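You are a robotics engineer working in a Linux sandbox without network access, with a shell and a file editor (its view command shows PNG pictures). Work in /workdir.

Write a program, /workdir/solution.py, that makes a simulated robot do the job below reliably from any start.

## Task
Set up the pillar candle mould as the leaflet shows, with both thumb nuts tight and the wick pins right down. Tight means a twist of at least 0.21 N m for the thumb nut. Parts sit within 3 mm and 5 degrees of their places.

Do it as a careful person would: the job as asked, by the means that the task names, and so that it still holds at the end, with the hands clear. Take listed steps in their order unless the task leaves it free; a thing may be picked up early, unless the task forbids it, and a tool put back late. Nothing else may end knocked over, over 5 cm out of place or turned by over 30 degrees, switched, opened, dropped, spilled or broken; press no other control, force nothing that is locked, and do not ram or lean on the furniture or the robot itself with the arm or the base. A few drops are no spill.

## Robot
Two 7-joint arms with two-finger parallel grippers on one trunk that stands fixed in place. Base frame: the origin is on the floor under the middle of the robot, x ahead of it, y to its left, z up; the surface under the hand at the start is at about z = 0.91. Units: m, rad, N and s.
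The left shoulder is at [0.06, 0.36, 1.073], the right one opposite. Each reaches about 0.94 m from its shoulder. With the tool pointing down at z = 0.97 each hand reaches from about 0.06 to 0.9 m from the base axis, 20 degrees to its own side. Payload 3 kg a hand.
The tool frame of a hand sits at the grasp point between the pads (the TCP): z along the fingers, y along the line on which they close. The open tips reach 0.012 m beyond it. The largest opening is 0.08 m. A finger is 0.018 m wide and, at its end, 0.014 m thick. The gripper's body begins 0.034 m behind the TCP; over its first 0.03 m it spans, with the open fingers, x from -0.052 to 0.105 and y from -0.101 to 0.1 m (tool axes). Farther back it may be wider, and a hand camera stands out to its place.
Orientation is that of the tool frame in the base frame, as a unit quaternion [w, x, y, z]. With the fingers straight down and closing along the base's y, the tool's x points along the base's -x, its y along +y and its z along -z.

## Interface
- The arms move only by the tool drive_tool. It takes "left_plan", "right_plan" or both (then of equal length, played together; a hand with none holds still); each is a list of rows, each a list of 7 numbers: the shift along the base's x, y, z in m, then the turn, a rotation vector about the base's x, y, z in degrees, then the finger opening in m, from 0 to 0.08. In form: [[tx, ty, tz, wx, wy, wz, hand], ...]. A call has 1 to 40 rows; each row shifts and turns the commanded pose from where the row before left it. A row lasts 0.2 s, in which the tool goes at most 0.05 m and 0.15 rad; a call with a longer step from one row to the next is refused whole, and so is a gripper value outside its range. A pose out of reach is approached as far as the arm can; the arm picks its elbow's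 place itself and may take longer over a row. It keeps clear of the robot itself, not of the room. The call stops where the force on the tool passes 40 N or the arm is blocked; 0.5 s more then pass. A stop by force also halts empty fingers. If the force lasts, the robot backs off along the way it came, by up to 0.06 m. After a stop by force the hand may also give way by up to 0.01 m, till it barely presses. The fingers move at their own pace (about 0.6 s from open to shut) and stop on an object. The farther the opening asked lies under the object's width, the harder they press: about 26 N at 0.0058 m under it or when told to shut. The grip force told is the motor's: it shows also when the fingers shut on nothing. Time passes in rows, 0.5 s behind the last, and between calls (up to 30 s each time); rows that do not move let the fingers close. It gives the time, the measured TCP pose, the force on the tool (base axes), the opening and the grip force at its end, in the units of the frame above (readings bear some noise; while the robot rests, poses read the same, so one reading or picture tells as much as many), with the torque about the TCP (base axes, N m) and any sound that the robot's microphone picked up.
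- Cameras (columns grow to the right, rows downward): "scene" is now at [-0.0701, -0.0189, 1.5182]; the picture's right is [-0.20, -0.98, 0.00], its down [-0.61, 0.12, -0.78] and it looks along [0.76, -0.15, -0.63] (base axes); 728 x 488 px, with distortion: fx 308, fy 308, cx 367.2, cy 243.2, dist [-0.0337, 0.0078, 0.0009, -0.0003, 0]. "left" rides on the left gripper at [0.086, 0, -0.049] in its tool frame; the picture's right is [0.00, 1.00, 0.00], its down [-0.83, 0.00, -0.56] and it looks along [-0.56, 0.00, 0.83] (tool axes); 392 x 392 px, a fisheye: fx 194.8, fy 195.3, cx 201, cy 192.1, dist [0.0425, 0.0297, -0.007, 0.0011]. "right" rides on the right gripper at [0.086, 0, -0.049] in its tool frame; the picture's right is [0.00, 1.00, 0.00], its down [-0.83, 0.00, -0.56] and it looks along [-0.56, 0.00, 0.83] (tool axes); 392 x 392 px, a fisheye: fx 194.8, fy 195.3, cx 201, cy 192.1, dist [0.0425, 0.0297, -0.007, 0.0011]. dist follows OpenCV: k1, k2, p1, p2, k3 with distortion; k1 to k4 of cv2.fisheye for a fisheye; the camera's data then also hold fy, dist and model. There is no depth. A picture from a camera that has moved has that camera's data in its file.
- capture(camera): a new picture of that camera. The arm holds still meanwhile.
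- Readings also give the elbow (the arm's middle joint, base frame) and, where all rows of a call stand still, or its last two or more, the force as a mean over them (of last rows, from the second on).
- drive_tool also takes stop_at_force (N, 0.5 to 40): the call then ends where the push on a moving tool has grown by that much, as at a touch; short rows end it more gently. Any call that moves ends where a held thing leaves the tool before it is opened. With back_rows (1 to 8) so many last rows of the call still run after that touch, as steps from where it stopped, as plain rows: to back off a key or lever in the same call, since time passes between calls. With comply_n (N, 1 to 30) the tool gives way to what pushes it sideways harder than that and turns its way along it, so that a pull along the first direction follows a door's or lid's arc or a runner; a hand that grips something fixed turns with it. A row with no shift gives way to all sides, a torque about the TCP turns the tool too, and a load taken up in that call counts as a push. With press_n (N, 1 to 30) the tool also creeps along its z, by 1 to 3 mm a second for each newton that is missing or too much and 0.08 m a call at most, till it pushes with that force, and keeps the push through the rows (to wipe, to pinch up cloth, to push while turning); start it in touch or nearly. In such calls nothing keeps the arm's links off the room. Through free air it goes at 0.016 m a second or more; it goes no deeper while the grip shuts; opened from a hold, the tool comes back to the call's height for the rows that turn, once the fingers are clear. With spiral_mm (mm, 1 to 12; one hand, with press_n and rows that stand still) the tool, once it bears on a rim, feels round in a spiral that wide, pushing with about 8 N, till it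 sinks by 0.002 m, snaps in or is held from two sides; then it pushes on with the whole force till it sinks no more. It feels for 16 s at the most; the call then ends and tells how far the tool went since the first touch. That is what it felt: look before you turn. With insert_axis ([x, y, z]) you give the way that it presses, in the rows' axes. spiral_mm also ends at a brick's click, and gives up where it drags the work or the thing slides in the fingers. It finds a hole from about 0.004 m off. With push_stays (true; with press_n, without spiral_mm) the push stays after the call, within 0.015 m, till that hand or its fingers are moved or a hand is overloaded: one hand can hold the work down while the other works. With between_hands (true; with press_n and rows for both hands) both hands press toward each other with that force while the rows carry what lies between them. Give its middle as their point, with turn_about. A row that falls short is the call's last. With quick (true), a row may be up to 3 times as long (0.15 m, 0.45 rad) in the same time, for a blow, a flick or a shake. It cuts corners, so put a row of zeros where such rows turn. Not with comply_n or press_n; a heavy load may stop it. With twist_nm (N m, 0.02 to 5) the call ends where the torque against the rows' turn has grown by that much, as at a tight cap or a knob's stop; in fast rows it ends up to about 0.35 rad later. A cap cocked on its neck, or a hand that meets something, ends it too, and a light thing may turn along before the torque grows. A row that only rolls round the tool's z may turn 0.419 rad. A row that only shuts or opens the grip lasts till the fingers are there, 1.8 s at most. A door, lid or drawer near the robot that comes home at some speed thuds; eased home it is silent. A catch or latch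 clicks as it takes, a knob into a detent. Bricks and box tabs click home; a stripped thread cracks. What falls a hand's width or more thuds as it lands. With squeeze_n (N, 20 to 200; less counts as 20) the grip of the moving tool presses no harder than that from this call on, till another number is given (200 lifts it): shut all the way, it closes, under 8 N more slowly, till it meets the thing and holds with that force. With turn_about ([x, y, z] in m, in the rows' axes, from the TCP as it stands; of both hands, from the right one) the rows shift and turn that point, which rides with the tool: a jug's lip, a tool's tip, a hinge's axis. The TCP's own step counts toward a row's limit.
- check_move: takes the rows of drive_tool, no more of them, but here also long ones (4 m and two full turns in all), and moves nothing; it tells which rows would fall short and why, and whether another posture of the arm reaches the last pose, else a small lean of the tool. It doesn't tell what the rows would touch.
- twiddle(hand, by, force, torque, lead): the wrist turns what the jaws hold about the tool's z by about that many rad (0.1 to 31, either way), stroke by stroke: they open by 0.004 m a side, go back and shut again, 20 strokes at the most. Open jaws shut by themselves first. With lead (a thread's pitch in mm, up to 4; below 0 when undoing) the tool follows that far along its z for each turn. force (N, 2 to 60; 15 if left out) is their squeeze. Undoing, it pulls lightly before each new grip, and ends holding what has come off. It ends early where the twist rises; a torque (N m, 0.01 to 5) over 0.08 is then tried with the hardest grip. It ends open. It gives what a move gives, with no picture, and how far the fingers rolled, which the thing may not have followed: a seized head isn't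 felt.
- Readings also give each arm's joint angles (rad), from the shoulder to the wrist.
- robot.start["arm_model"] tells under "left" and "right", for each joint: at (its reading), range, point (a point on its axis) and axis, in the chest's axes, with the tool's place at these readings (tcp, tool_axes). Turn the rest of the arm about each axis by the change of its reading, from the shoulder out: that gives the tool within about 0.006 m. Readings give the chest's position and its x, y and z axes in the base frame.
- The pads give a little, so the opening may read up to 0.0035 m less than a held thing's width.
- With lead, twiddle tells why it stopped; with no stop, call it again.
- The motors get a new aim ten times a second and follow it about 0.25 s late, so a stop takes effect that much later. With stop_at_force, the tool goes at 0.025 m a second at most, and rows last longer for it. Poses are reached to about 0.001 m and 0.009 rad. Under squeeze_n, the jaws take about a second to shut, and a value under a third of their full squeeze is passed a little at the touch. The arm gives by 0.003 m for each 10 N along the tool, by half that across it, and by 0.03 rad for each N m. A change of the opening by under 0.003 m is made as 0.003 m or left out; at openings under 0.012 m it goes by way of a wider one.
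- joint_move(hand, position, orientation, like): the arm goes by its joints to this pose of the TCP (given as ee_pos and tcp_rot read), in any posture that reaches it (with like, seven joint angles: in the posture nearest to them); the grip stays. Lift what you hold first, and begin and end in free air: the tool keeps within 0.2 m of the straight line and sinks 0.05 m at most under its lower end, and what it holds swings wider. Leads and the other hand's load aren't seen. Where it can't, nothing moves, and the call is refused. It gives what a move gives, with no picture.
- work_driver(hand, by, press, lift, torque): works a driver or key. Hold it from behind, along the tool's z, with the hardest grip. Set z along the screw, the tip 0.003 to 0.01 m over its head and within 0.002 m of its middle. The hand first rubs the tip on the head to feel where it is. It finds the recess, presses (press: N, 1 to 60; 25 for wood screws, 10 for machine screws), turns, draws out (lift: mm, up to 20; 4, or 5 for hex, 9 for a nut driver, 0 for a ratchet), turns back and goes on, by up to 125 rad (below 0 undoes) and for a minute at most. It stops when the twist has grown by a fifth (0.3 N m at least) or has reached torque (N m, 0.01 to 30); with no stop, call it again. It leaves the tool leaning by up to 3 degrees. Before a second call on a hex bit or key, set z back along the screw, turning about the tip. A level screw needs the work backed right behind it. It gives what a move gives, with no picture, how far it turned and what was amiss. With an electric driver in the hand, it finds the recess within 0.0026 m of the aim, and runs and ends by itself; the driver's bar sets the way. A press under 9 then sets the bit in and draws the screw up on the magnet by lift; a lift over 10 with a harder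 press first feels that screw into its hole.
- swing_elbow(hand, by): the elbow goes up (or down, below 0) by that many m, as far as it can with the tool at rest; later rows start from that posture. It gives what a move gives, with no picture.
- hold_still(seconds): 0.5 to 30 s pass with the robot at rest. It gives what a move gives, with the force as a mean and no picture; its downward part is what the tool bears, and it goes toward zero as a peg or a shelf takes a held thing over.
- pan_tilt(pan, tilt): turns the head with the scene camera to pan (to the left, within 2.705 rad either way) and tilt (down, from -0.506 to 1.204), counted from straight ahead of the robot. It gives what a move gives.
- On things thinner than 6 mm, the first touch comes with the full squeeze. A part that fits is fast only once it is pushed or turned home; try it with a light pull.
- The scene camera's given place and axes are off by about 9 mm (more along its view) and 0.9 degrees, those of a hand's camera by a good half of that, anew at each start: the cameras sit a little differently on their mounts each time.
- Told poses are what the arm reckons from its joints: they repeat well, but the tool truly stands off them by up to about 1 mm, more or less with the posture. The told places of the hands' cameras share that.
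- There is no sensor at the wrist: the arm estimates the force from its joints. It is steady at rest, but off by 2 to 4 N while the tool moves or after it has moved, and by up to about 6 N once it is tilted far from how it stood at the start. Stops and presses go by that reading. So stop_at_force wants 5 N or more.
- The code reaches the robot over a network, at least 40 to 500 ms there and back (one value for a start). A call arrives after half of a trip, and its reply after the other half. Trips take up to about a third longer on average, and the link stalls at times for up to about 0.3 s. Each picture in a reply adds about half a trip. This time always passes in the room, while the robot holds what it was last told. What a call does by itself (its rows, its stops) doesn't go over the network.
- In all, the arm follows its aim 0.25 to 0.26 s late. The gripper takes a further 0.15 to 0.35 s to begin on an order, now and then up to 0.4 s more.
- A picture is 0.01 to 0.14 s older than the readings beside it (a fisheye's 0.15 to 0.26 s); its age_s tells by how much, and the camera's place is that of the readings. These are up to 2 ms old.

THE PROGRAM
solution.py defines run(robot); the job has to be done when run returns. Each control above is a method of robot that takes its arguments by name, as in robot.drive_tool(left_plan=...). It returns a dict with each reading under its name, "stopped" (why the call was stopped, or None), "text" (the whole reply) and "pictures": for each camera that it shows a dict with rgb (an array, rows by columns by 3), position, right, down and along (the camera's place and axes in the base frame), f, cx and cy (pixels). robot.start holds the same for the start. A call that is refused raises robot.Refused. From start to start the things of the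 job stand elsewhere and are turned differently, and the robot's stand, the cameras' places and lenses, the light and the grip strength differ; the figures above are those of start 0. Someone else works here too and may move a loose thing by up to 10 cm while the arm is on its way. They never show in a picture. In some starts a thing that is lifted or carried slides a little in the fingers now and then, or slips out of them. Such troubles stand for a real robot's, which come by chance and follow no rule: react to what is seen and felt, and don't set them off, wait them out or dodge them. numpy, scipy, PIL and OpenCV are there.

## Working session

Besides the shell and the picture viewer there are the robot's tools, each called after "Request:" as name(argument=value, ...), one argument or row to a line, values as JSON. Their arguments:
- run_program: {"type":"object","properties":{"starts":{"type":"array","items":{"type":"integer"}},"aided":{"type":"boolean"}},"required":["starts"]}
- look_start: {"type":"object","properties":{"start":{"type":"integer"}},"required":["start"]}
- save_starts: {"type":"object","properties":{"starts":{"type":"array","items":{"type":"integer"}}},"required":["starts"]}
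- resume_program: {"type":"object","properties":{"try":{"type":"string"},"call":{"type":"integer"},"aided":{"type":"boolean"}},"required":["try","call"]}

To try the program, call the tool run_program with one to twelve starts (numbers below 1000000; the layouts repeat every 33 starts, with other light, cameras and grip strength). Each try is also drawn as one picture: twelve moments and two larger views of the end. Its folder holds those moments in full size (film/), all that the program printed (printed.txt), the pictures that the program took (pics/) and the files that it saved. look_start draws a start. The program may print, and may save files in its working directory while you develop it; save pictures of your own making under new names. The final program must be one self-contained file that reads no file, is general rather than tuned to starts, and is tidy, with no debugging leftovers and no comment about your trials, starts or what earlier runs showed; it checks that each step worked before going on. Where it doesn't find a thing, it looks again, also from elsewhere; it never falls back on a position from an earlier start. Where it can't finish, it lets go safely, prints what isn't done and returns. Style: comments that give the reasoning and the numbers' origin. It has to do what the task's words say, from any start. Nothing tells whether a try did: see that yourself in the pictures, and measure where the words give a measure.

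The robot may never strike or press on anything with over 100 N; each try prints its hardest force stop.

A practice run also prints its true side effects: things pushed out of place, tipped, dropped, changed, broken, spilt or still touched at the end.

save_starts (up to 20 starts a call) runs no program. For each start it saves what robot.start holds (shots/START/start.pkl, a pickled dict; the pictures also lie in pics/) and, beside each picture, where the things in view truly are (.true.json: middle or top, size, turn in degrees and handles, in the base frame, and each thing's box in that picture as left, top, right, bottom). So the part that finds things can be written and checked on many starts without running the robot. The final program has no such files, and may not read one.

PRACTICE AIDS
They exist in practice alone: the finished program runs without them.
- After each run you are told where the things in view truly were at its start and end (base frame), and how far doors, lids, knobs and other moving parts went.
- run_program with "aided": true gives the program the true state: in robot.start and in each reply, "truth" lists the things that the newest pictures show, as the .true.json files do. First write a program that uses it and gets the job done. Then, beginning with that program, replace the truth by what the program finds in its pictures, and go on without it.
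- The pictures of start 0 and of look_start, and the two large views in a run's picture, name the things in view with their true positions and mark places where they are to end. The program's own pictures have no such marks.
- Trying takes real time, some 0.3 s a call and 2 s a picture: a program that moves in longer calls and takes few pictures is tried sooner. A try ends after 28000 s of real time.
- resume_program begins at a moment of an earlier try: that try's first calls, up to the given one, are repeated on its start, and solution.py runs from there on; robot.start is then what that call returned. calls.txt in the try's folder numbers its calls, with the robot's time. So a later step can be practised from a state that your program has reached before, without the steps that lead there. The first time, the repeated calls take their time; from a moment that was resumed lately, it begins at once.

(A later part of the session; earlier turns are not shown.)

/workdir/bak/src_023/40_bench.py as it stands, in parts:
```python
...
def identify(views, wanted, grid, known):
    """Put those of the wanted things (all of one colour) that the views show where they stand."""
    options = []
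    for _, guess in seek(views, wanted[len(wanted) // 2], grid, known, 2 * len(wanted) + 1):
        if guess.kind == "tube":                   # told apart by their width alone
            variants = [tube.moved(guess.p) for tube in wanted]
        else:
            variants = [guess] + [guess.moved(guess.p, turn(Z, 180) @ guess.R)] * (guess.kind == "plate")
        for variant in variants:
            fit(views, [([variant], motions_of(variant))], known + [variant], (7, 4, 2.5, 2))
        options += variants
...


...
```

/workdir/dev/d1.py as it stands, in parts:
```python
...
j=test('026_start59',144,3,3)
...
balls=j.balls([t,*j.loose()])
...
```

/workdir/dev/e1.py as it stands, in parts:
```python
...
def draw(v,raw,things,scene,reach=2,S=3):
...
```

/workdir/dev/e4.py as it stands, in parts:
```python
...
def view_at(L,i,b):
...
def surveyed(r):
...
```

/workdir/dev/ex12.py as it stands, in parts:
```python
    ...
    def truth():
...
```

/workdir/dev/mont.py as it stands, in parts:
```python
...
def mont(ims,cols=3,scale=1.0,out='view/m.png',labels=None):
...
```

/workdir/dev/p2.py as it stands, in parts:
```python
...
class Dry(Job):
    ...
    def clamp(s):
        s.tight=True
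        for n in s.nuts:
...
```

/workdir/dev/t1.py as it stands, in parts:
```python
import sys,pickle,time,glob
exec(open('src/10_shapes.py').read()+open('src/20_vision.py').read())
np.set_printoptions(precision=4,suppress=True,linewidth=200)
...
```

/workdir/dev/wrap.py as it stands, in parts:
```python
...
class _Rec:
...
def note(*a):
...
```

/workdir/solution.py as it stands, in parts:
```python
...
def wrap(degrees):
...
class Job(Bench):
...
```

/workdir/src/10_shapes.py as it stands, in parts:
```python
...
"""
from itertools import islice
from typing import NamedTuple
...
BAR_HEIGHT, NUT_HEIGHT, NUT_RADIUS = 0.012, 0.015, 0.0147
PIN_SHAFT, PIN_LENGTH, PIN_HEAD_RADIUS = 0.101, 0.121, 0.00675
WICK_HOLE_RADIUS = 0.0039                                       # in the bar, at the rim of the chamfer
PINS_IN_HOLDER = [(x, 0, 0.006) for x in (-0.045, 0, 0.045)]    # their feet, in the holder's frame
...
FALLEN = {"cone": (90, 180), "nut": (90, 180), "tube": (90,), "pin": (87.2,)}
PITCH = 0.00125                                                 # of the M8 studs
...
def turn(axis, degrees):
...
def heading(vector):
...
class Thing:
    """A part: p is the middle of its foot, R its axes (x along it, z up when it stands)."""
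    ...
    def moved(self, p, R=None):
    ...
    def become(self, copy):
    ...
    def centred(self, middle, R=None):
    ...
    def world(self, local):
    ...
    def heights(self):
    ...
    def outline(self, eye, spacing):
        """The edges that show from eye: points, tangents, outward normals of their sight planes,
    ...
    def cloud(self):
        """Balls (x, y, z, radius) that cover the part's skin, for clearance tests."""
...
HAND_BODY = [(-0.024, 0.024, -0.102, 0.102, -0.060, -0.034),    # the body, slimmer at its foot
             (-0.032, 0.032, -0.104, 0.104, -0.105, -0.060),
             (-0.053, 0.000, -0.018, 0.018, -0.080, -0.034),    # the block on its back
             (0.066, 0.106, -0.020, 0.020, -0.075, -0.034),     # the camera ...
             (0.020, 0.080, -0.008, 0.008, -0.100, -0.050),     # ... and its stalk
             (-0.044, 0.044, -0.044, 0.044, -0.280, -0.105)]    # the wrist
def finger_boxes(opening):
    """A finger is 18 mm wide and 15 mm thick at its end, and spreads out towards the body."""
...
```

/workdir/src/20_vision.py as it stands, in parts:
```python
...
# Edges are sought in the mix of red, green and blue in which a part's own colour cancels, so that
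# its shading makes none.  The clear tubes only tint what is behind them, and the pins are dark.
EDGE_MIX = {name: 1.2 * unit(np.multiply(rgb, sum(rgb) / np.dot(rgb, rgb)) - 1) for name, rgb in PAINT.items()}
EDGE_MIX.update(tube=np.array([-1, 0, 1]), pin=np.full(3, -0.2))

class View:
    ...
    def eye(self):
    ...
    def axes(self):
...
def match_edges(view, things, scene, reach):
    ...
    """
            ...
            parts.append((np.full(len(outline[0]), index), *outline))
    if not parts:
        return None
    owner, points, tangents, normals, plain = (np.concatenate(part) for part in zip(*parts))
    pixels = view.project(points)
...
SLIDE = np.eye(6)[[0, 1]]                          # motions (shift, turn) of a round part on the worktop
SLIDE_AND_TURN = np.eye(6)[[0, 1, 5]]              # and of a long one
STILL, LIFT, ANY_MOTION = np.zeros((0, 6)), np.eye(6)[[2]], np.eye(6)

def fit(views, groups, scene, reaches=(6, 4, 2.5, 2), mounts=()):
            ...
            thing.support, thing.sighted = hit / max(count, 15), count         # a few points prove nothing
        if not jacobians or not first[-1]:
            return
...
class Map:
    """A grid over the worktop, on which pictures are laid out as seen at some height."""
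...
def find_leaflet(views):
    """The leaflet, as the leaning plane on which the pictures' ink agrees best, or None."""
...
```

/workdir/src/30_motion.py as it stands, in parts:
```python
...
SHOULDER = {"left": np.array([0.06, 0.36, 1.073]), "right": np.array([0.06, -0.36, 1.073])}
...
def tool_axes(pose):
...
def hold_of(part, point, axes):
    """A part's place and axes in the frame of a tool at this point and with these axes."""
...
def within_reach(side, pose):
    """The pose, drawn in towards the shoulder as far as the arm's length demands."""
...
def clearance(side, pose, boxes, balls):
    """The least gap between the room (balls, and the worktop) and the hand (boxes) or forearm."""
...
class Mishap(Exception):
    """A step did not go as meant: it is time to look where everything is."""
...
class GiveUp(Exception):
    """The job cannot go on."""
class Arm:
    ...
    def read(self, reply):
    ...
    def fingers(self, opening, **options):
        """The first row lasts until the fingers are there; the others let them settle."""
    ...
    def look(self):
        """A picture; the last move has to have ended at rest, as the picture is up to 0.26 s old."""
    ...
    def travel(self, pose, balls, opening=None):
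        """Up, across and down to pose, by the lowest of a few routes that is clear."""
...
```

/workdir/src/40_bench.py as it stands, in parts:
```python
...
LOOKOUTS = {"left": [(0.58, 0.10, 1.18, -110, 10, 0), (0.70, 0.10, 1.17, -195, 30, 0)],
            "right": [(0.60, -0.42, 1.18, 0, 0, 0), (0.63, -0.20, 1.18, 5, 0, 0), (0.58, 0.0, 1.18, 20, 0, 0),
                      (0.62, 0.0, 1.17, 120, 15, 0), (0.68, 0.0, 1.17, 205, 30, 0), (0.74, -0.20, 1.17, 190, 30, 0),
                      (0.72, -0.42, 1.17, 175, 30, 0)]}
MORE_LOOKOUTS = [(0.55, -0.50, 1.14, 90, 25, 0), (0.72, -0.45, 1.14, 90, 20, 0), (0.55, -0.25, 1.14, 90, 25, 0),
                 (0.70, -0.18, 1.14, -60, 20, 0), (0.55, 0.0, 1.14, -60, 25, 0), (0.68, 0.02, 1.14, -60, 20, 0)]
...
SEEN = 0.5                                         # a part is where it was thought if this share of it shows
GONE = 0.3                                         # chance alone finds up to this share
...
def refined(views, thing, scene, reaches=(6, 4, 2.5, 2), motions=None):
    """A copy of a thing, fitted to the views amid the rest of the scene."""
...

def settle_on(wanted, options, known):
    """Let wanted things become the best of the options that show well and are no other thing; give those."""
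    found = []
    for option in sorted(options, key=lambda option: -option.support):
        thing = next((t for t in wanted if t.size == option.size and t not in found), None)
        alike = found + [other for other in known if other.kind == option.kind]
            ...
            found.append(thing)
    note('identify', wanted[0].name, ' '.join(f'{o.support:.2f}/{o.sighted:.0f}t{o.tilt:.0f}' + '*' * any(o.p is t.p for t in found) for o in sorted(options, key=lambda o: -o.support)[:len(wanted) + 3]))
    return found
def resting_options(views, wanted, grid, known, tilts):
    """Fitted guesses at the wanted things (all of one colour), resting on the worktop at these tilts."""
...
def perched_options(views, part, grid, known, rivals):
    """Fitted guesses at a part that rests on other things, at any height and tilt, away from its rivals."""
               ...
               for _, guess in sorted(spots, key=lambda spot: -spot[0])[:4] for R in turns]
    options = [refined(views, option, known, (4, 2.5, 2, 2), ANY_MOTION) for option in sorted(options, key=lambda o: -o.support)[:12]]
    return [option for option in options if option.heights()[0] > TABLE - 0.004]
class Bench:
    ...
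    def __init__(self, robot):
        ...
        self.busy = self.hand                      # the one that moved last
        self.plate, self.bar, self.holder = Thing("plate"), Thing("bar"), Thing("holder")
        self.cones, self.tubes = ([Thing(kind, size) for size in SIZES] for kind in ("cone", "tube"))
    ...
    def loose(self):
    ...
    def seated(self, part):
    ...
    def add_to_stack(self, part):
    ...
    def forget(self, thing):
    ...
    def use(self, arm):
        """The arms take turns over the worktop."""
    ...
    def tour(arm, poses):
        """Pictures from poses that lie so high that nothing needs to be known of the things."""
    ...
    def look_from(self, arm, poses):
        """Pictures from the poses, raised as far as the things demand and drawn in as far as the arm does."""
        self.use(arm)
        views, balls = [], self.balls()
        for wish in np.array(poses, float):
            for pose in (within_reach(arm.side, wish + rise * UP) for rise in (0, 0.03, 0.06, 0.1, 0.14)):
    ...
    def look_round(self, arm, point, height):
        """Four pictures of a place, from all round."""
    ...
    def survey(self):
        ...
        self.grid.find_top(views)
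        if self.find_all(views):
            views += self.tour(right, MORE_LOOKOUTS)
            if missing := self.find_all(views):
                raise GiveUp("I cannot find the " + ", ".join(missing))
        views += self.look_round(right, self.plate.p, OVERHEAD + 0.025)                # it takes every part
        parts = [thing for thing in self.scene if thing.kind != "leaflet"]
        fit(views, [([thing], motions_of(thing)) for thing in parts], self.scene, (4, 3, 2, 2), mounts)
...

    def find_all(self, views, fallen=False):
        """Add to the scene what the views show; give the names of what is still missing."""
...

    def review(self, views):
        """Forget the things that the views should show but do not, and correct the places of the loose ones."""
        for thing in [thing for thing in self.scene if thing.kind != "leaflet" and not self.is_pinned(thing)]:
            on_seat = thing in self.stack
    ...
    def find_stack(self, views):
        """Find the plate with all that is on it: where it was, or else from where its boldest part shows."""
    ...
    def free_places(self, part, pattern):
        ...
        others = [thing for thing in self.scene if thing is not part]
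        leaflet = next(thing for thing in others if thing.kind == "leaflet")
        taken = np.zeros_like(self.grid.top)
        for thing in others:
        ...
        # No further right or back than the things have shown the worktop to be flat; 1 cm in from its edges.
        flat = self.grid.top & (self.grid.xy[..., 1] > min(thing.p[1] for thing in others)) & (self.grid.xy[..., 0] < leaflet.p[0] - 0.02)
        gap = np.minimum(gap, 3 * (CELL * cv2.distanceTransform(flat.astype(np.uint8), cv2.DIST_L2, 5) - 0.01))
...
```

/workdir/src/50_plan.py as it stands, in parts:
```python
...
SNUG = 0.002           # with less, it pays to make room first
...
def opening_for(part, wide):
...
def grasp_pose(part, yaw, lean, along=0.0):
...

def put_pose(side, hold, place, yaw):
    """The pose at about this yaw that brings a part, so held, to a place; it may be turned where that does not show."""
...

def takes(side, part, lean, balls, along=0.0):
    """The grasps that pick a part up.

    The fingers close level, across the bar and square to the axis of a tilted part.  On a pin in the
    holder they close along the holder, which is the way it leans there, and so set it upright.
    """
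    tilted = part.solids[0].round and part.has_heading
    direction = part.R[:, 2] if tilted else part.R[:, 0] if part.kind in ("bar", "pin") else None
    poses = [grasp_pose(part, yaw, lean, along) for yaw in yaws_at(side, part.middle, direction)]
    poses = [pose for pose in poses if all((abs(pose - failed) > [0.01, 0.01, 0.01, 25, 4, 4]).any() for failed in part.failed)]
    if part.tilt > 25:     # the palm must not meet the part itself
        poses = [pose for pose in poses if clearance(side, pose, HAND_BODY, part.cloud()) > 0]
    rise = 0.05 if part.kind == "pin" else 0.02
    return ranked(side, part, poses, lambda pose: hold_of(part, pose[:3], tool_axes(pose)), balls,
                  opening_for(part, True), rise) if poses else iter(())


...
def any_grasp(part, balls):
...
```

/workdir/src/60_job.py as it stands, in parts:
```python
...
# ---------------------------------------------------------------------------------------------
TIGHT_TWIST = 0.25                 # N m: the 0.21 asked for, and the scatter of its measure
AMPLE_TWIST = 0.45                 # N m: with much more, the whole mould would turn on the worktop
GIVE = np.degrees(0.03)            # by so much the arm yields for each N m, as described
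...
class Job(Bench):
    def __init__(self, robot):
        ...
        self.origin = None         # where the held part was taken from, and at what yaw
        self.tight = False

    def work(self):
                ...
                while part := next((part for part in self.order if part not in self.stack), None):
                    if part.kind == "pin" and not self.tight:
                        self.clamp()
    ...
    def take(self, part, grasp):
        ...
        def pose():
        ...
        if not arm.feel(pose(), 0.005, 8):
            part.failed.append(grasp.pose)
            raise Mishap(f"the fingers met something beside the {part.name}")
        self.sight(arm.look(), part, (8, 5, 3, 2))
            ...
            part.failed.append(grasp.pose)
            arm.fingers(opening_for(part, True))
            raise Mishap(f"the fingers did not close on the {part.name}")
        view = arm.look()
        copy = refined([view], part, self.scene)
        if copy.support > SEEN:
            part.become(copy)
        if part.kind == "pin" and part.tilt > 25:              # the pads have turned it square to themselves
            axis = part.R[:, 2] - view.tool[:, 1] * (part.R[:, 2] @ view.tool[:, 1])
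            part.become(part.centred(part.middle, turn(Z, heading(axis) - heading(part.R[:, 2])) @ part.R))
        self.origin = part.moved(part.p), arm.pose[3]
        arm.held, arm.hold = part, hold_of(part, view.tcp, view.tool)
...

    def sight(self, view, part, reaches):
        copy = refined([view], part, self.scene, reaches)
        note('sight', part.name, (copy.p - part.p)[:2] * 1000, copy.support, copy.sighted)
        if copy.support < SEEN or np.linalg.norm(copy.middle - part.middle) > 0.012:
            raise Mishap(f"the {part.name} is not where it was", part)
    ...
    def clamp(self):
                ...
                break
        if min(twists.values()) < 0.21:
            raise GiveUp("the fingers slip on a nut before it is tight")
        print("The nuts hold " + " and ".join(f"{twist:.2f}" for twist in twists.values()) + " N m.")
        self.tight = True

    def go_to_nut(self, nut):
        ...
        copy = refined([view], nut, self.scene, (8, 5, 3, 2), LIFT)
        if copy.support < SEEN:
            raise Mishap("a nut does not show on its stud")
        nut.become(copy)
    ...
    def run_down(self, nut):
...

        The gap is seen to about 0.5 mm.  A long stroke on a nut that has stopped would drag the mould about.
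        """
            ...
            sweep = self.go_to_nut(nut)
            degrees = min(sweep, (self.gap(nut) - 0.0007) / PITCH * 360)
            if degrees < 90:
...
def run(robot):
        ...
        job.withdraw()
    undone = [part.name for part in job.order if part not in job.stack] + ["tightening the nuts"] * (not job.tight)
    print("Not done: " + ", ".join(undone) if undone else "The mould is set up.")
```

View /workdir/view/m.png

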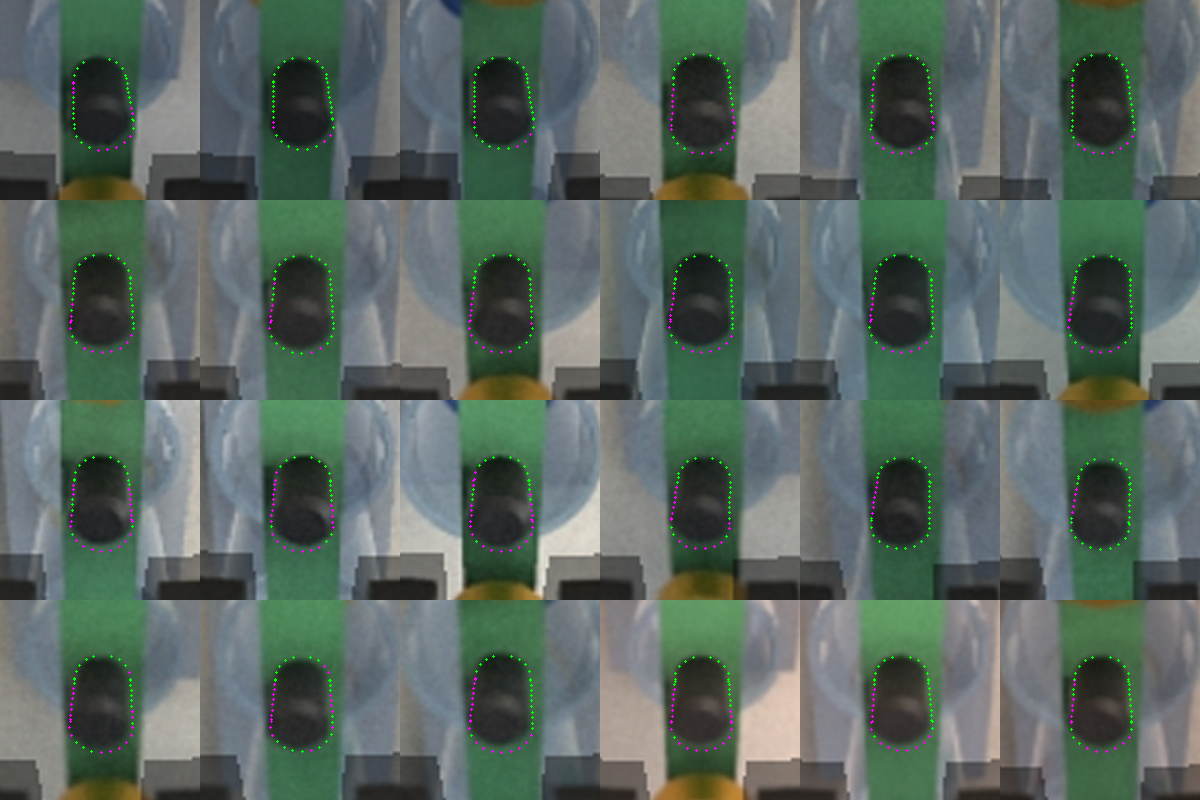

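```bash
cd /workdir; export OMP_NUM_THREADS=1; cat > dev/sub.py <<'E'
def sub(f,a,b):
    f='src/'+f+'.py'; s=open(f).read(); assert s.count(a)==1,(f,a,s.count(a)); open(f,'w').write(s.replace(a,b))
E
python3 - <<'E'
exec(open('dev/sub.py').read())
sub('10_shapes','PIN_SHAFT, PIN_LENGTH, PIN_HEAD_RADIUS = 0.101, 0.121, 0.00675','PIN_SHAFT, PIN_LENGTH, PIN_HEAD_RADIUS = 0.101, 0.119, 0.00675  # the length up to the head\'s chamfer')
sub('20_vision','''The clear tubes only tint what is behind them, and the pins are dark.
''','''The clear tubes only tint what is behind them.  The pins' heads are
# dark, which against the green bar shows in the green alone.
''')
sub('20_vision','pin=np.full(3, -0.2))','pin=np.array([0, -0.6, 0]))')
sub('20_vision','STILL, LIFT, ANY_MOTION = np.zeros((0, 6)), np.eye(6)[[2]], np.eye(6)','LIFT, ANY_MOTION = np.eye(6)[[2]], np.eye(6)')
sub('20_vision','if not jacobians or not first[-1]:','if not jacobians:')
# ranking of options
sub('40_bench','''    found = []
    for option in sorted(options, key=lambda option: -option.support):
''','''    found = []
    for option in sorted(options, key=doubt):
''')
sub('40_bench','''def settle_on(''','''def doubt(thing):
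    """The share of its outline that was not found, plus what chance may have done for a short outline."""
    return 1 - thing.support + 1 / np.sqrt(thing.sighted + 1)


def settle_on(''')
sub('40_bench','''sorted(options, key=lambda o: -o.support)[:len(wanted) + 3]''','''sorted(options, key=doubt)[:len(wanted) + 3]''')
sub('40_bench','''for option in sorted(options, key=lambda o: -o.support)[:12]]''','''for option in sorted(options, key=doubt)[:12]]''')
s=open('src/40_bench.py').read()
a=s.index('    def find_all('); b=s.index('    def review(')
s=s[:a]+'''    def missing(self):
        things = [self.leaflet, self.holder, self.plate] + self.order
        return ", ".join(thing.name for thing in things if thing not in self.scene)

    def find_all(self, views, grid, fallen=False):
        """Add to the scene whatever is missing from it and shows in the views."""
        if self.leaflet not in self.scene and (leaflet := find_leaflet(views)):
            self.leaflet.become(leaflet)
            self.scene.append(self.leaflet)
        for things in [[cone] for cone in self.cones] + [[self.bar], [self.holder], [self.plate], self.nuts, self.tubes, self.pins]:
            if wanted := [thing for thing in things if thing not in self.scene]:
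                kind = things[0].kind
                tilts = (0,) * (kind != "pin") + FALLEN.get(kind, ()) * fallen
                options = resting_options(views, wanted, grid, self.scene, tilts)
                if kind == "pin" and self.holder in self.scene:
                    pins = [Thing("pin", None, self.holder.world(foot), self.holder.R @ turn(Z, 90)) for foot in PINS_IN_HOLDER]
                    options += [refined(views, pin, self.scene) for pin in pins]
                self.scene += settle_on(wanted, options, self.scene)
            for part in things:
                if fallen and part in self.order and part not in self.scene:
                    self.find_perched(views, grid, part)

    def find_perched(self, views, grid, part):
        """A part that is not on the worktop may have fallen onto its own seat, or else onto the other things."""
        seat = self.seated(part)
        on_seat = refined(views, seat, self.scene, (3, 2, 2), SLIDE)
        rivals = [thing for thing in self.scene if thing not in self.stack or thing.kind == part.kind]
        options = perched_options(views, part, grid, self.scene, rivals) + [refined(views, seat, self.scene, motions=ANY_MOTION)]
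        self.scene += settle_on([part], [option for option in options if option.sighted > 50], self.scene)
        # A fit that is free to tilt always does a little better than the truth.
        enough = max(SEEN, part.support - 0.15) if part in self.scene else SEEN
        note('seat?', part.name, on_seat.support, on_seat.sighted, (on_seat.p - seat.p) * 1000, enough)
        if on_seat.support > enough and on_seat.sighted > 50 and np.linalg.norm(on_seat.p - seat.p) < 0.002:
            self.scene += [part] * (part not in self.scene)
            self.add_to_stack(part)

    def find_again(self, arm):
        """Look about, first round the hand and then everywhere, for whatever is not where it was thought."""
        views, stack_found = [], False
        for poses in (None, LOOKOUTS["right"], MORE_LOOKOUTS):
            views += self.look_from(self.hand, poses) if poses else self.look_round(arm, arm.pose, 1.13)
            if stack_found := self.find_stack(views):
                self.review(views)
                unknown = [part for part in self.order if part not in self.scene]
                self.find_all(views, self.grid, fallen=True)
                for part in unknown:
                    views += self.look_closer(part) if part in self.scene else []
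                if not self.missing():
                    return
        raise GiveUp(f"I cannot find the {self.missing() if stack_found else 'plate'}")

    def look_closer(self, part):
        """How a part lies, and whether it is that part at all, shows only from close by.  Gives the pictures."""
        arm = self.arms["right" if np.linalg.norm(part.middle - SHOULDER["right"]) < 0.85 else "left"]
        views = self.look_round(arm, part.middle, part.heights()[1] + 0.04)
        as_thought, (x, y, _) = refined(views, part, self.scene), part.middle
        self.forget(part)
        self.find_all(views, Map((x - 0.1, x + 0.1, y - 0.1, y + 0.1)), fallen=True)
        note('closer', part.name, as_thought.support, as_thought.sighted, part.middle, part.tilt)
        if part not in self.scene and as_thought.support > (GONE + SEEN) / 2:
            part.become(as_thought)
            self.scene.append(part)
        return views

'''+s[b:]
open('src/40_bench.py','w').write(s)
sub('40_bench','''        if self.find_all(views):
            views += self.tour(right, MORE_LOOKOUTS)
            if missing := self.find_all(views):
                raise GiveUp("I cannot find the " + ", ".join(missing))
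''','''        self.find_all(views, self.grid)
        if self.missing():
            views += self.tour(right, MORE_LOOKOUTS)
            self.find_all(views, self.grid)
        if self.missing():
            raise GiveUp(f"I cannot find the {self.missing()}")
''')
sub('40_bench','''self.plate, self.bar, self.holder = Thing("plate"), Thing("bar"), Thing("holder")''','''self.plate, self.bar, self.holder, self.leaflet = (Thing(kind) for kind in ("plate", "bar", "holder", "leaflet"))''')
sub('40_bench','''        leaflet = next(thing for thing in others if thing.kind == "leaflet")
''','')
sub('40_bench','< leaflet.p[0] - 0.02)','< self.leaflet.p[0] - 0.02)')
sub('40_bench','parts = [thing for thing in self.scene if thing.kind != "leaflet"]','parts = [thing for thing in self.scene if thing is not self.leaflet]')
sub('40_bench','if thing.kind != "leaflet" and not self.is_pinned','if thing is not self.leaflet and not self.is_pinned')
# gripped / skew
sub('50_plan','''def put_pose(''','''def gripped(part, point, axes):
    """A copy of a part as the closing pads leave it: midway between them and, if it lies, square to them."""
    across, axis = axes[:, 1], part.R[:, 2]
    lies = part.solids[0].round and 25 < part.tilt < 155
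    swing = turn(Z, heading(axis - across * (axis @ across)) - heading(axis)) if lies else np.eye(3)
    offset = swing @ (part.middle - point)
    return part.centred(point + offset - across * (offset @ across), swing @ part.R)


def put_pose(''')
sub('50_plan','def takes(side, part, lean, balls, along=0.0):','def takes(side, part, lean, balls, along=0.0, skew=0):')
sub('50_plan','''    The fingers close level, across the bar and square to the axis of a tilted part.  On a pin in the
    holder they close along the holder, which is the way it leans there, and so set it upright.
    """
''','''    The fingers close level, across the bar and square (but for skew) to the axis of a tilted part.  On
    a pin in the holder they close along the holder, which is the way it leans there, and so set it upright.
    """
    def hold_at(pose):
        return hold_of(gripped(part, pose[:3], tool_axes(pose)), pose[:3], tool_axes(pose))

    opening = opening_for(part, True)
''')
sub('50_plan','poses = [grasp_pose(part, yaw, lean, along) for yaw in','poses = [grasp_pose(part, yaw + skew, lean, along) for yaw in')
sub('50_plan','''    if part.tilt > 25:     # the palm must not meet the part itself
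        poses = [pose for pose in poses if clearance(side, pose, HAND_BODY, part.cloud()) > 0]
    rise = 0.05 if part.kind == "pin" else 0.02
    return ranked(side, part, poses, lambda pose: hold_of(part, pose[:3], tool_axes(pose)), balls,
                  opening_for(part, True), rise) if poses else iter(())
''','''    if part.tilt > 25:     # the hand must not meet the part itself
        poses = [pose for pose in poses if clearance(side, pose, HAND_BODY + finger_boxes(opening - 0.004), part.cloud()) > 0]
    return ranked(side, part, poses, hold_at, balls, opening, 0.05 if part.kind == "pin" else 0.02) if poses else iter(())
''')
sub('50_plan','''    options = []
    for side in sides:
        for along in (0.025, -0.025) if part.kind == "tube" else (0.0,):       # a tube is held near its future top
            for take in (take for lean in FALLEN_LEANS for take in islice(takes(side, part, lean, balls, along), 2)):
                goal = FALLEN["pin"][0] if part.kind == "pin" else 180 if along < 0 else 0
                cost, place = turned_down(part, take.hold, goal)
                options.append((cost + 2000 * max(0.004 - take.room, 0), take, place))
''','''    alongs = (0.025, -0.025) if part.kind == "tube" else (0.0,)                # a tube is held near its future top
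    options = []
    for skews in ((0,), (10, -10), (20, -20)):     # square to it if there is room for that
        for side, along, lean, skew in product(sides, alongs, FALLEN_LEANS, skews):
            for take in islice(takes(side, part, lean, balls, along, skew), 2):
                goal = FALLEN["pin"][0] if part.kind == "pin" else 180 if along < 0 else 0
                cost, place = turned_down(part, take.hold, goal)
                options.append((cost + 2000 * max(0.004 - take.room, 0), take, place))
        if any(cost < np.inf and take.room > SNUG for cost, take, _ in options):
            break
''')
sub('10_shapes','from itertools import islice','from itertools import islice, product')
# take
sub('60_job','''        self.use(arm)
        arm.travel(within_reach(arm.side, pose() + above), self.balls(), opening_for(part, True))
''','''        part.failed.append(grasp.pose)             # until it holds: after a mishap, another grasp is tried
        self.use(arm)
        arm.travel(within_reach(arm.side, pose() + above), self.balls(), opening_for(part, True))
''')
sub('60_job','''            part.failed.append(grasp.pose)
            raise Mishap(f"the fingers met''','''            raise Mishap(f"the fingers met''')
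sub('60_job','''            part.failed.append(grasp.pose)
            arm.fingers(opening_for(part, True))''','''            arm.fingers(opening_for(part, True))''')
sub('60_job','''        view = arm.look()
        copy = refined([view], part, self.scene)
        if copy.support > SEEN:
            part.become(copy)
        if part.kind == "pin" and part.tilt > 25:              # the pads have turned it square to themselves
            axis = part.R[:, 2] - view.tool[:, 1] * (part.R[:, 2] @ view.tool[:, 1])
            part.become(part.centred(part.middle, turn(Z, heading(axis) - heading(part.R[:, 2])) @ part.R))
''','''        part.failed.pop()
        view = arm.look()
        part.become(gripped(part, view.tcp, view.tool))
        copy = refined([view], part, self.scene)
        if copy.support > SEEN and copy.sighted > 20:          # the pads hide nearly all of a pin's head
            part.become(copy)
''')
sub('60_job','''    def sight(self, view, part, reaches):
''','''    def sight(self, view, part, reaches):
        """Correct a part's place.  Glare or shadow may hide most of its outline; that will do if it has not moved."""
''')
sub('60_job','if copy.support < SEEN or np.linalg.norm(copy.middle - part.middle) > 0.012:','if copy.support < GONE or np.linalg.norm(copy.middle - part.middle) > (0.012 if copy.support > SEEN else 0.003):')
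# nuts
sub('60_job','''The gap is seen to about 0.5 mm.  A long''','''The gap is seen to about 1.5 mm.  A long''')
sub('60_job','(self.gap(nut) - 0.0007) / PITCH','(self.gap(nut) - 0.0015) / PITCH')
sub('60_job','''        if copy.support < SEEN:
            raise Mishap("a nut does not show''','''        if copy.support < GONE:
            raise Mishap("a nut does not show''')
sub('60_job','''        if min(twists.values()) < 0.21:
            raise GiveUp("the fingers slip on a nut before it is tight")
        print("The nuts hold " + " and ".join(f"{twist:.2f}" for twist in twists.values()) + " N m.")
        self.tight = True
''','''        self.twists = list(twists.values())
        print("The nuts hold " + " and ".join(f"{twist:.2f}" for twist in self.twists) + " N m.")
''')
sub('60_job','''        self.tight = False
''','''        self.twists = []           # what the nuts hold, once they have been tightened
''')
sub('60_job','if part.kind == "pin" and not self.tight:','if part.kind == "pin" and not self.twists:')
sub('60_job','''TIGHT_TWIST = 0.25                 # N m: the 0.21 asked for, and the scatter of its measure
''','''ASKED_TWIST = 0.21                 # N m, from the task
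TIGHT_TWIST = ASKED_TWIST + 0.04   # with the scatter of its measure
''')
sub('60_job','''    undone = [part.name for part in job.order if part not in job.stack] + ["tightening the nuts"] * (not job.tight)
''','''    undone = [part.name for part in job.order if part not in job.stack]
    undone += ["tightening the nuts"] * int(min(job.twists, default=0) < ASKED_TWIST)
''')
E
sed -i 's/s.tight=True/s.twists=[1,1]/; s/if m or t.kind==.leaflet.: s.scene.append(m or t)/if t.kind=="leaflet": s.leaflet=t\n            if m or t.kind=="leaflet": s.scene.append(m or t)/' dev/p2.py
sed -n 1,4p dev/d1.py > dev/d1b.py; cat >> dev/d1b.py <<'E'
t0=time.time(); plan=any_grasp(t,j.balls([t])); print(plan and (plan[0],plan[1].side,plan[1].pose,plan[2].tilt),time.time()-t0)
plan=any_grasp(t,j.balls([t,*j.loose()])); print(plan and (plan[0],plan[1].side,plan[1].pose,plan[2].tilt))
E
python3 dev/d1b.py; python3 dev/e5.py 026_start59,122,3,3 026_start54,179,5,5 026_start40,143,1,1; grep -n "nut 0\|MISHAP a nut" runs/026_start53/notes.txt | head -0
```

```text
026_start59 ok 1s 8 stack 3
   find stack 0.89 [-1.4351,3.4591,0.] -0.59
   identify narrow tube 0.92/178t90* 0.25/182t0 0.26/89t0 0.15/164t0
   identify narrow tube 0.90/418t90* 0.25/385t0 0.20/333t90 0.15/422t0
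   closer narrow tube 0.91 418.00 [0.852,-0.0053,0.9305] 90.00
   => plate [ 0.7231 -0.2371  0.91  ] 0 [-1.9  3.9] -0.6 (0, [0.725, -0.241, 0.978])
   => narrow tube [ 0.8178 -0.026   0.9305] 90 [-34.2 -21. ] 0 (90, [0.852, -0.005, 0.931])
[ 0.8178 -0.026   0.9305] [ 0.852  -0.0053  0.9305] [0.8562 0.5166 0.    ] 31.107737044922487
None 0.4091935157775879
(np.float64(0.007010859816109313), 'right', array([  0.8306,  -0.0182,   0.9305, 201.1077,  45.    ,   0.    ]), np.float64(180.0))
026_start59 ok 1s 8 stack 3
   find stack 0.76 [-0.0423,1.6676,0.] -0.12
   identify narrow tube 0.94/247t90* 0.21/248t0 0.16/255t0 0.14/96t0
   identify narrow tube 0.91/419t90* 0.27/388t0 0.21/329t90 0.18/424t0
   closer narrow tube 0.91 419.00 [0.8522,-0.0053,0.9305] 90.00
   => plate [ 0.7245 -0.2389  0.91  ] 0 [-0.5  2.1] -0.2 (0, [0.725, -0.241, 0.978])
   => narrow tube [ 0.8178 -0.0258  0.9305] 90 [-34.2 -20.8] 0 (90, [0.852, -0.005, 0.931])Traceback (most recent call last):
  File "/workdir/dev/e5.py", line 22, in <module>
    r,c,n,l=a.split(','); test(r,int(c),int(n),None if l=='-' else int(l))
                          ~~~~^^^^^^^^^^^^^^^^^^^^^^^^^^^^^^^^^^^^^^^^^^^^
  File "/workdir/dev/e5.py", line 14, in test
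    try: j.find_again(j.hand); res='ok'
         ~~~~~~~~~~~~^^^^^^^^
  File "<string>", line 1053, in find_again
  File "<string>", line 1064, in look_closer
  File "<string>", line 1027, in find_all
  File "<string>", line 1034, in find_perched
  File "<string>", line 900, in perched_options
  File "<string>", line 849, in refined
  File "<string>", line 430, in fit
  File "<string>", line 376, in match_edges
  File "<string>", line 357, in sample
cv2.error: OpenCV(4.12.0) /io/opencv/modules/imgproc/src/imgwarp.cpp:1703: error: (-215:Assertion failed) !_map1.empty() in function 'remap'
```

```bash
cd /workdir; export OMP_NUM_THREADS=1; python3 - <<'E'
exec(open('dev/sub.py').read())
sub('20_vision','''    if not parts:
        return None
''','''    if not sum(len(part[0]) for part in parts):
        return None
''')
E
python3 dev/e5.py 026_start54,179,5,5 026_start40,143,1,1
```

```text
026_start54 ok 7s 12 stack 5
   find stack 0.61 [0.1319,-0.5592,0.] 0.12
   gone bar 0.27 208.00
   identify bar 0.91/214t0* 0.58/93t0 0.48/292t0
   identify wide tube 0.94/288t0* 0.28/314t90 0.13/303t90 0.09/311t0
   identify wide tube 0.49/496t0 0.15/468t90 0.08/410t0 0.08/392t90
   identify wide tube 0.53/496t1 0.50/495t179 0.50/494t1 0.49/494t1
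   seat? wide tube 0.32 22.00 [2.3247,16.2501,0.] 0.50
   closer wide tube 0.49 495.00 [0.8122,0.0856,0.95] 0.00
   identify bar 0.91/414t0* 0.66/360t0 0.58/430t0
   closer bar 1.00 424.00 [0.5605,-0.216,0.916] 0.00
   => plate [ 0.6997 -0.247   0.91  ] 0 [0.7 1. ] 0.6 (0, [0.699, -0.248, 0.978])
   => wide tube [0.8095 0.083  0.91  ] 0 [-2.5 -1. ] 0 (0, [0.812, 0.084, 0.95])
026_start40 ok 14s 12 stack 2
   find stack 0.87 [0.2862,0.2134,0.] 0.03
   gone wide tube 0.05 64.00
   identify medium cone 0.13/141t90 0.21/39t90 0.21/34t90 0.10/166t90
   identify medium cone 1.00/166t18* 1.00/166t18 1.00/164t18 1.00/164t20
   seat? medium cone 0.90 115.00 [0.697,0.1883,0.] 0.85
   identify wide tube 0.79/280t0* 0.34/263t90 0.14/153t90 0.08/145t0
   identify medium cone 0.00/316t90 0.00/313t90 0.00/287t90 0.00/272t90
   identify medium cone 0.87/203t1* 0.86/233t26 0.87/202t1 0.86/225t9
   seat? medium cone 0.86 202.00 [0.385,-0.177,0.] 0.72
   closer medium cone 0.86 202.00 [0.6341,-0.1495,0.9294] 0.00
   identify wide tube 0.78/347t0* 0.19/348t90 0.08/231t90 0.06/280t0
   closer wide tube 0.74 342.00 [0.528,-0.0179,0.95] 0.00
   => plate [ 0.6341 -0.1495  0.91  ] 0 [0.1 0.5] 0.1 (0, [0.634, -0.15, 0.978])
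   => medium cone [ 0.6341 -0.1495  0.922 ] 0 [0.1 0.5] 0 (0, [0.634, -0.15, 0.934])
```

```bash
cd /workdir; export OMP_NUM_THREADS=1; cat > dev/d2.py <<'E'
import sys; sys.argv=sys.argv[:1]
exec(open('dev/e4.py').read())
j,L=surveyed('026_start54')
caps=[i for i in range(189,201) if L[i][0]=='capture']; V=[view_at(L,i,j) for i in caps]; print(caps,[L[i][1] for i in caps],j.arms['left'].mount,j.arms['right'].mount)
c=refined(V,j.tubes[2],j.scene); print(c.support,c.p)
for v in V:
    d=refined([v],c,[x for x in j.scene if x is not j.tubes[2]]); print(d.support,((d.p-c.p)*1000).round(1))
mont([draw(v,v.raw,[c],[c],S=1)  for v in V]+[v.raw for v in V],4,0.9)
E
python3 dev/d2.py
```

```text
[191, 194, 197, 200] [{'camera': 'left'}, {'camera': 'left'}, {'camera': 'left'}, {'camera': 'left'}] [-0.0022  0.0009  0.0002 -0.0058  0.0073 -0.0052] [0.0008 0.0016 0.0142 0.0018 0.0014 0.0009]
0.4899193548387097 [0.8095 0.083  0.91  ]
0.9919354838709677 [4.1 0.  0. ]
1.0 [ 1.8 -1.3  0. ]
0.9848484848484849 [-0.1  0.4  0. ]
0.8174603174603174 [2.1 2.6 0. ]
```

View /workdir/view/m.png

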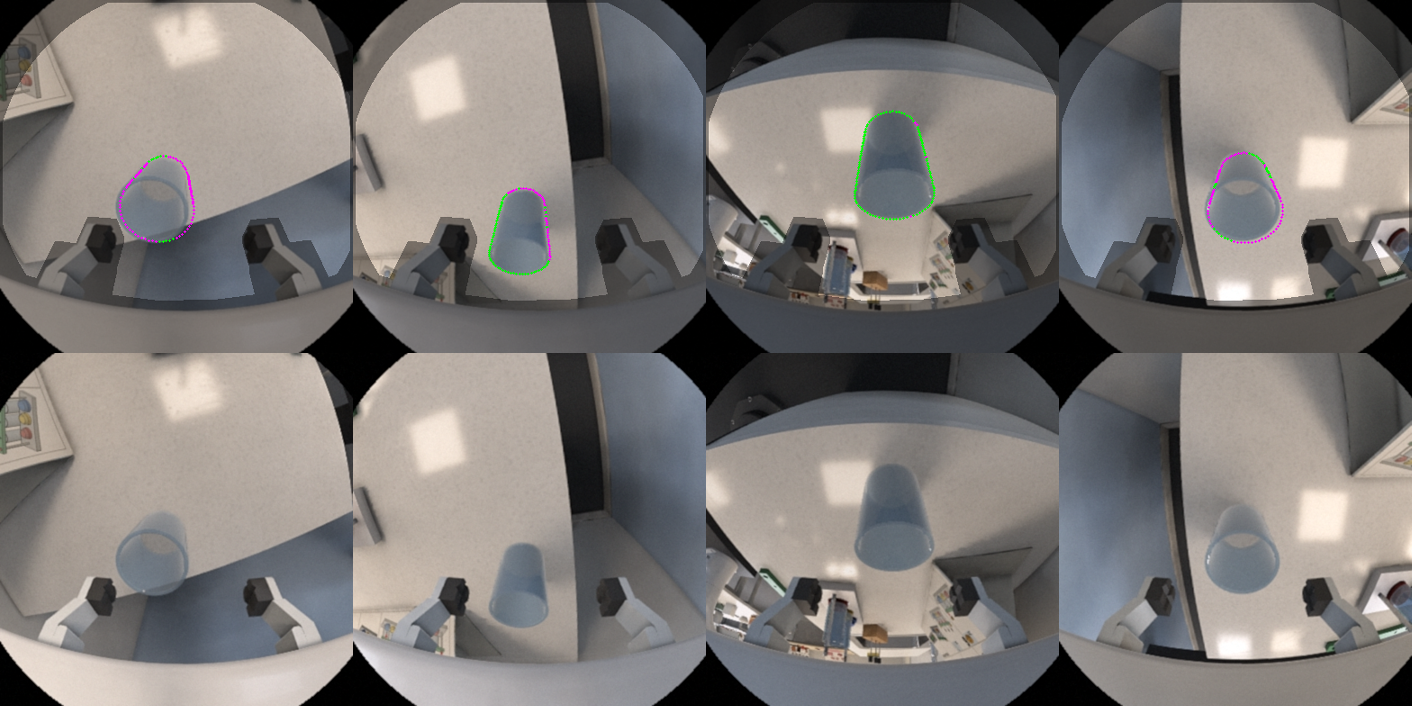

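```bash
cd /workdir; cat > dev/fault.py <<'E'

# ---- practice only: let go of parts in mid-carry, to exercise the recovery ----
_JOB = []
_init = Job.__init__
def _job_init(s, robot):
    _init(s, robot); _JOB.append(s)
    s.rng = np.random.default_rng(int(robot.start['pictures']['left']['rgb'].sum()))
    pool = [p for p in s.order if p.kind in KINDS]
    s.to_drop = [pool[k] for k in s.rng.choice(len(pool), min(DROPS, len(pool)), replace=False)]
    if LAST: s.order_end = LAST
Job.__init__ = _job_init
if SKIP_CLAMP:
    def _clamp(s): s.twists = [1, 1]
    Job.clamp = _clamp
_fit_part = Job.fit_part
def _fp(s, part):
    if s.order.index(part) > max(s.order.index(p) for p in s.dropped + s.to_drop): raise GiveUp('practice over')
    _fit_part(s, part)
Job.dropped = []
Job.fit_part = _fp
_getattr = _Rec.__getattr__
def _faulty(s, name):
    call = _getattr(s, name)
    def drive(**kw):
        job = _JOB[0]; arm = job.busy; key = arm.side + '_plan'; rows = kw.get(key, [])
        if arm.held in job.to_drop and len(rows) > 4 and len(kw) == 1 and (job.rng.random() < 0.4 or abs(np.sum(rows, 0)[:2]).max() > 0.03):
            part = arm.held; job.to_drop.remove(part); job.dropped = job.dropped + [part]
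            k = int(job.rng.integers(1, max(len(rows) - 4, 2)))
            call(**{key: rows[:k] + [r[:6] + [min(part.width + 0.012, 0.08)] for r in rows[k:k + 4]]})
            reply = dict(call(**{key: [[0] * 7] * 2}))
            reply['stopped'] = 'the held thing left the tool'; reply['text'] += reply['stopped']
            note('DROP', part.name, k, len(rows), np.array(reply[arm.side + '_ee_pos']))
            return reply
        return call(**kw)
    return drive if name == 'drive_tool' else call
_Rec.__getattr__ = _faulty
E
cat > dev/build.sh <<'E'
#!/bin/bash
# build.sh            practice build;  build.sh "KINDS=..;DROPS=..;SKIP_CLAMP=..;LAST=0" with drops
cd /workdir
if [ -z "$1" ]; then cat src/*.py dev/wrap.py > solution.py; else (cat src/*.py dev/wrap.py; echo "$1"; cat dev/fault.py) > solution.py; fi
python3 -c "import solution"
E
chmod +x dev/build.sh; dev/build.sh "KINDS=('cone','tube'); DROPS=3; SKIP_CLAMP=True; LAST=0"; cat dev/summ.py
```

```text
import json,pickle,numpy as np
for s in range(33):
    st=pickle.load(open(f'shots/{s}/start.pkl','rb'))
    th={}
    L=[]
    for c in ['scene','left','right']:
        for t in json.load(open(f'shots/{s}/pics/000_{c}.true.json'))['things']:
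            k=(t['name'],tuple(t['centre']))
            th[k]=t
    print('==',s,'L',st['left_ee_pos'],'R',st['right_ee_pos'],st['head pan, tilt'],st['chest position'],len(th))
    print('   ','; '.join(f"{t['name']} {t['centre'][0]:.2f},{t['centre'][1]:.2f} {t['yaw']:.0f} {t['size']}" if s<3 else f"{t['name'].replace(' silicone','').replace(' mould','')} {t['centre'][0]:.2f},{t['centre'][1]:.2f}"+(f" y{t['yaw']:.0f} z{t['foot_top_z'][0]}" if t['name'] in('mould plate',) else f" y{t['yaw']:.0f}" if t['name'] in ('clamp bar','pin holder') else '') for k,t in sorted(th.items()) if t['name']!='wick pin'))
```

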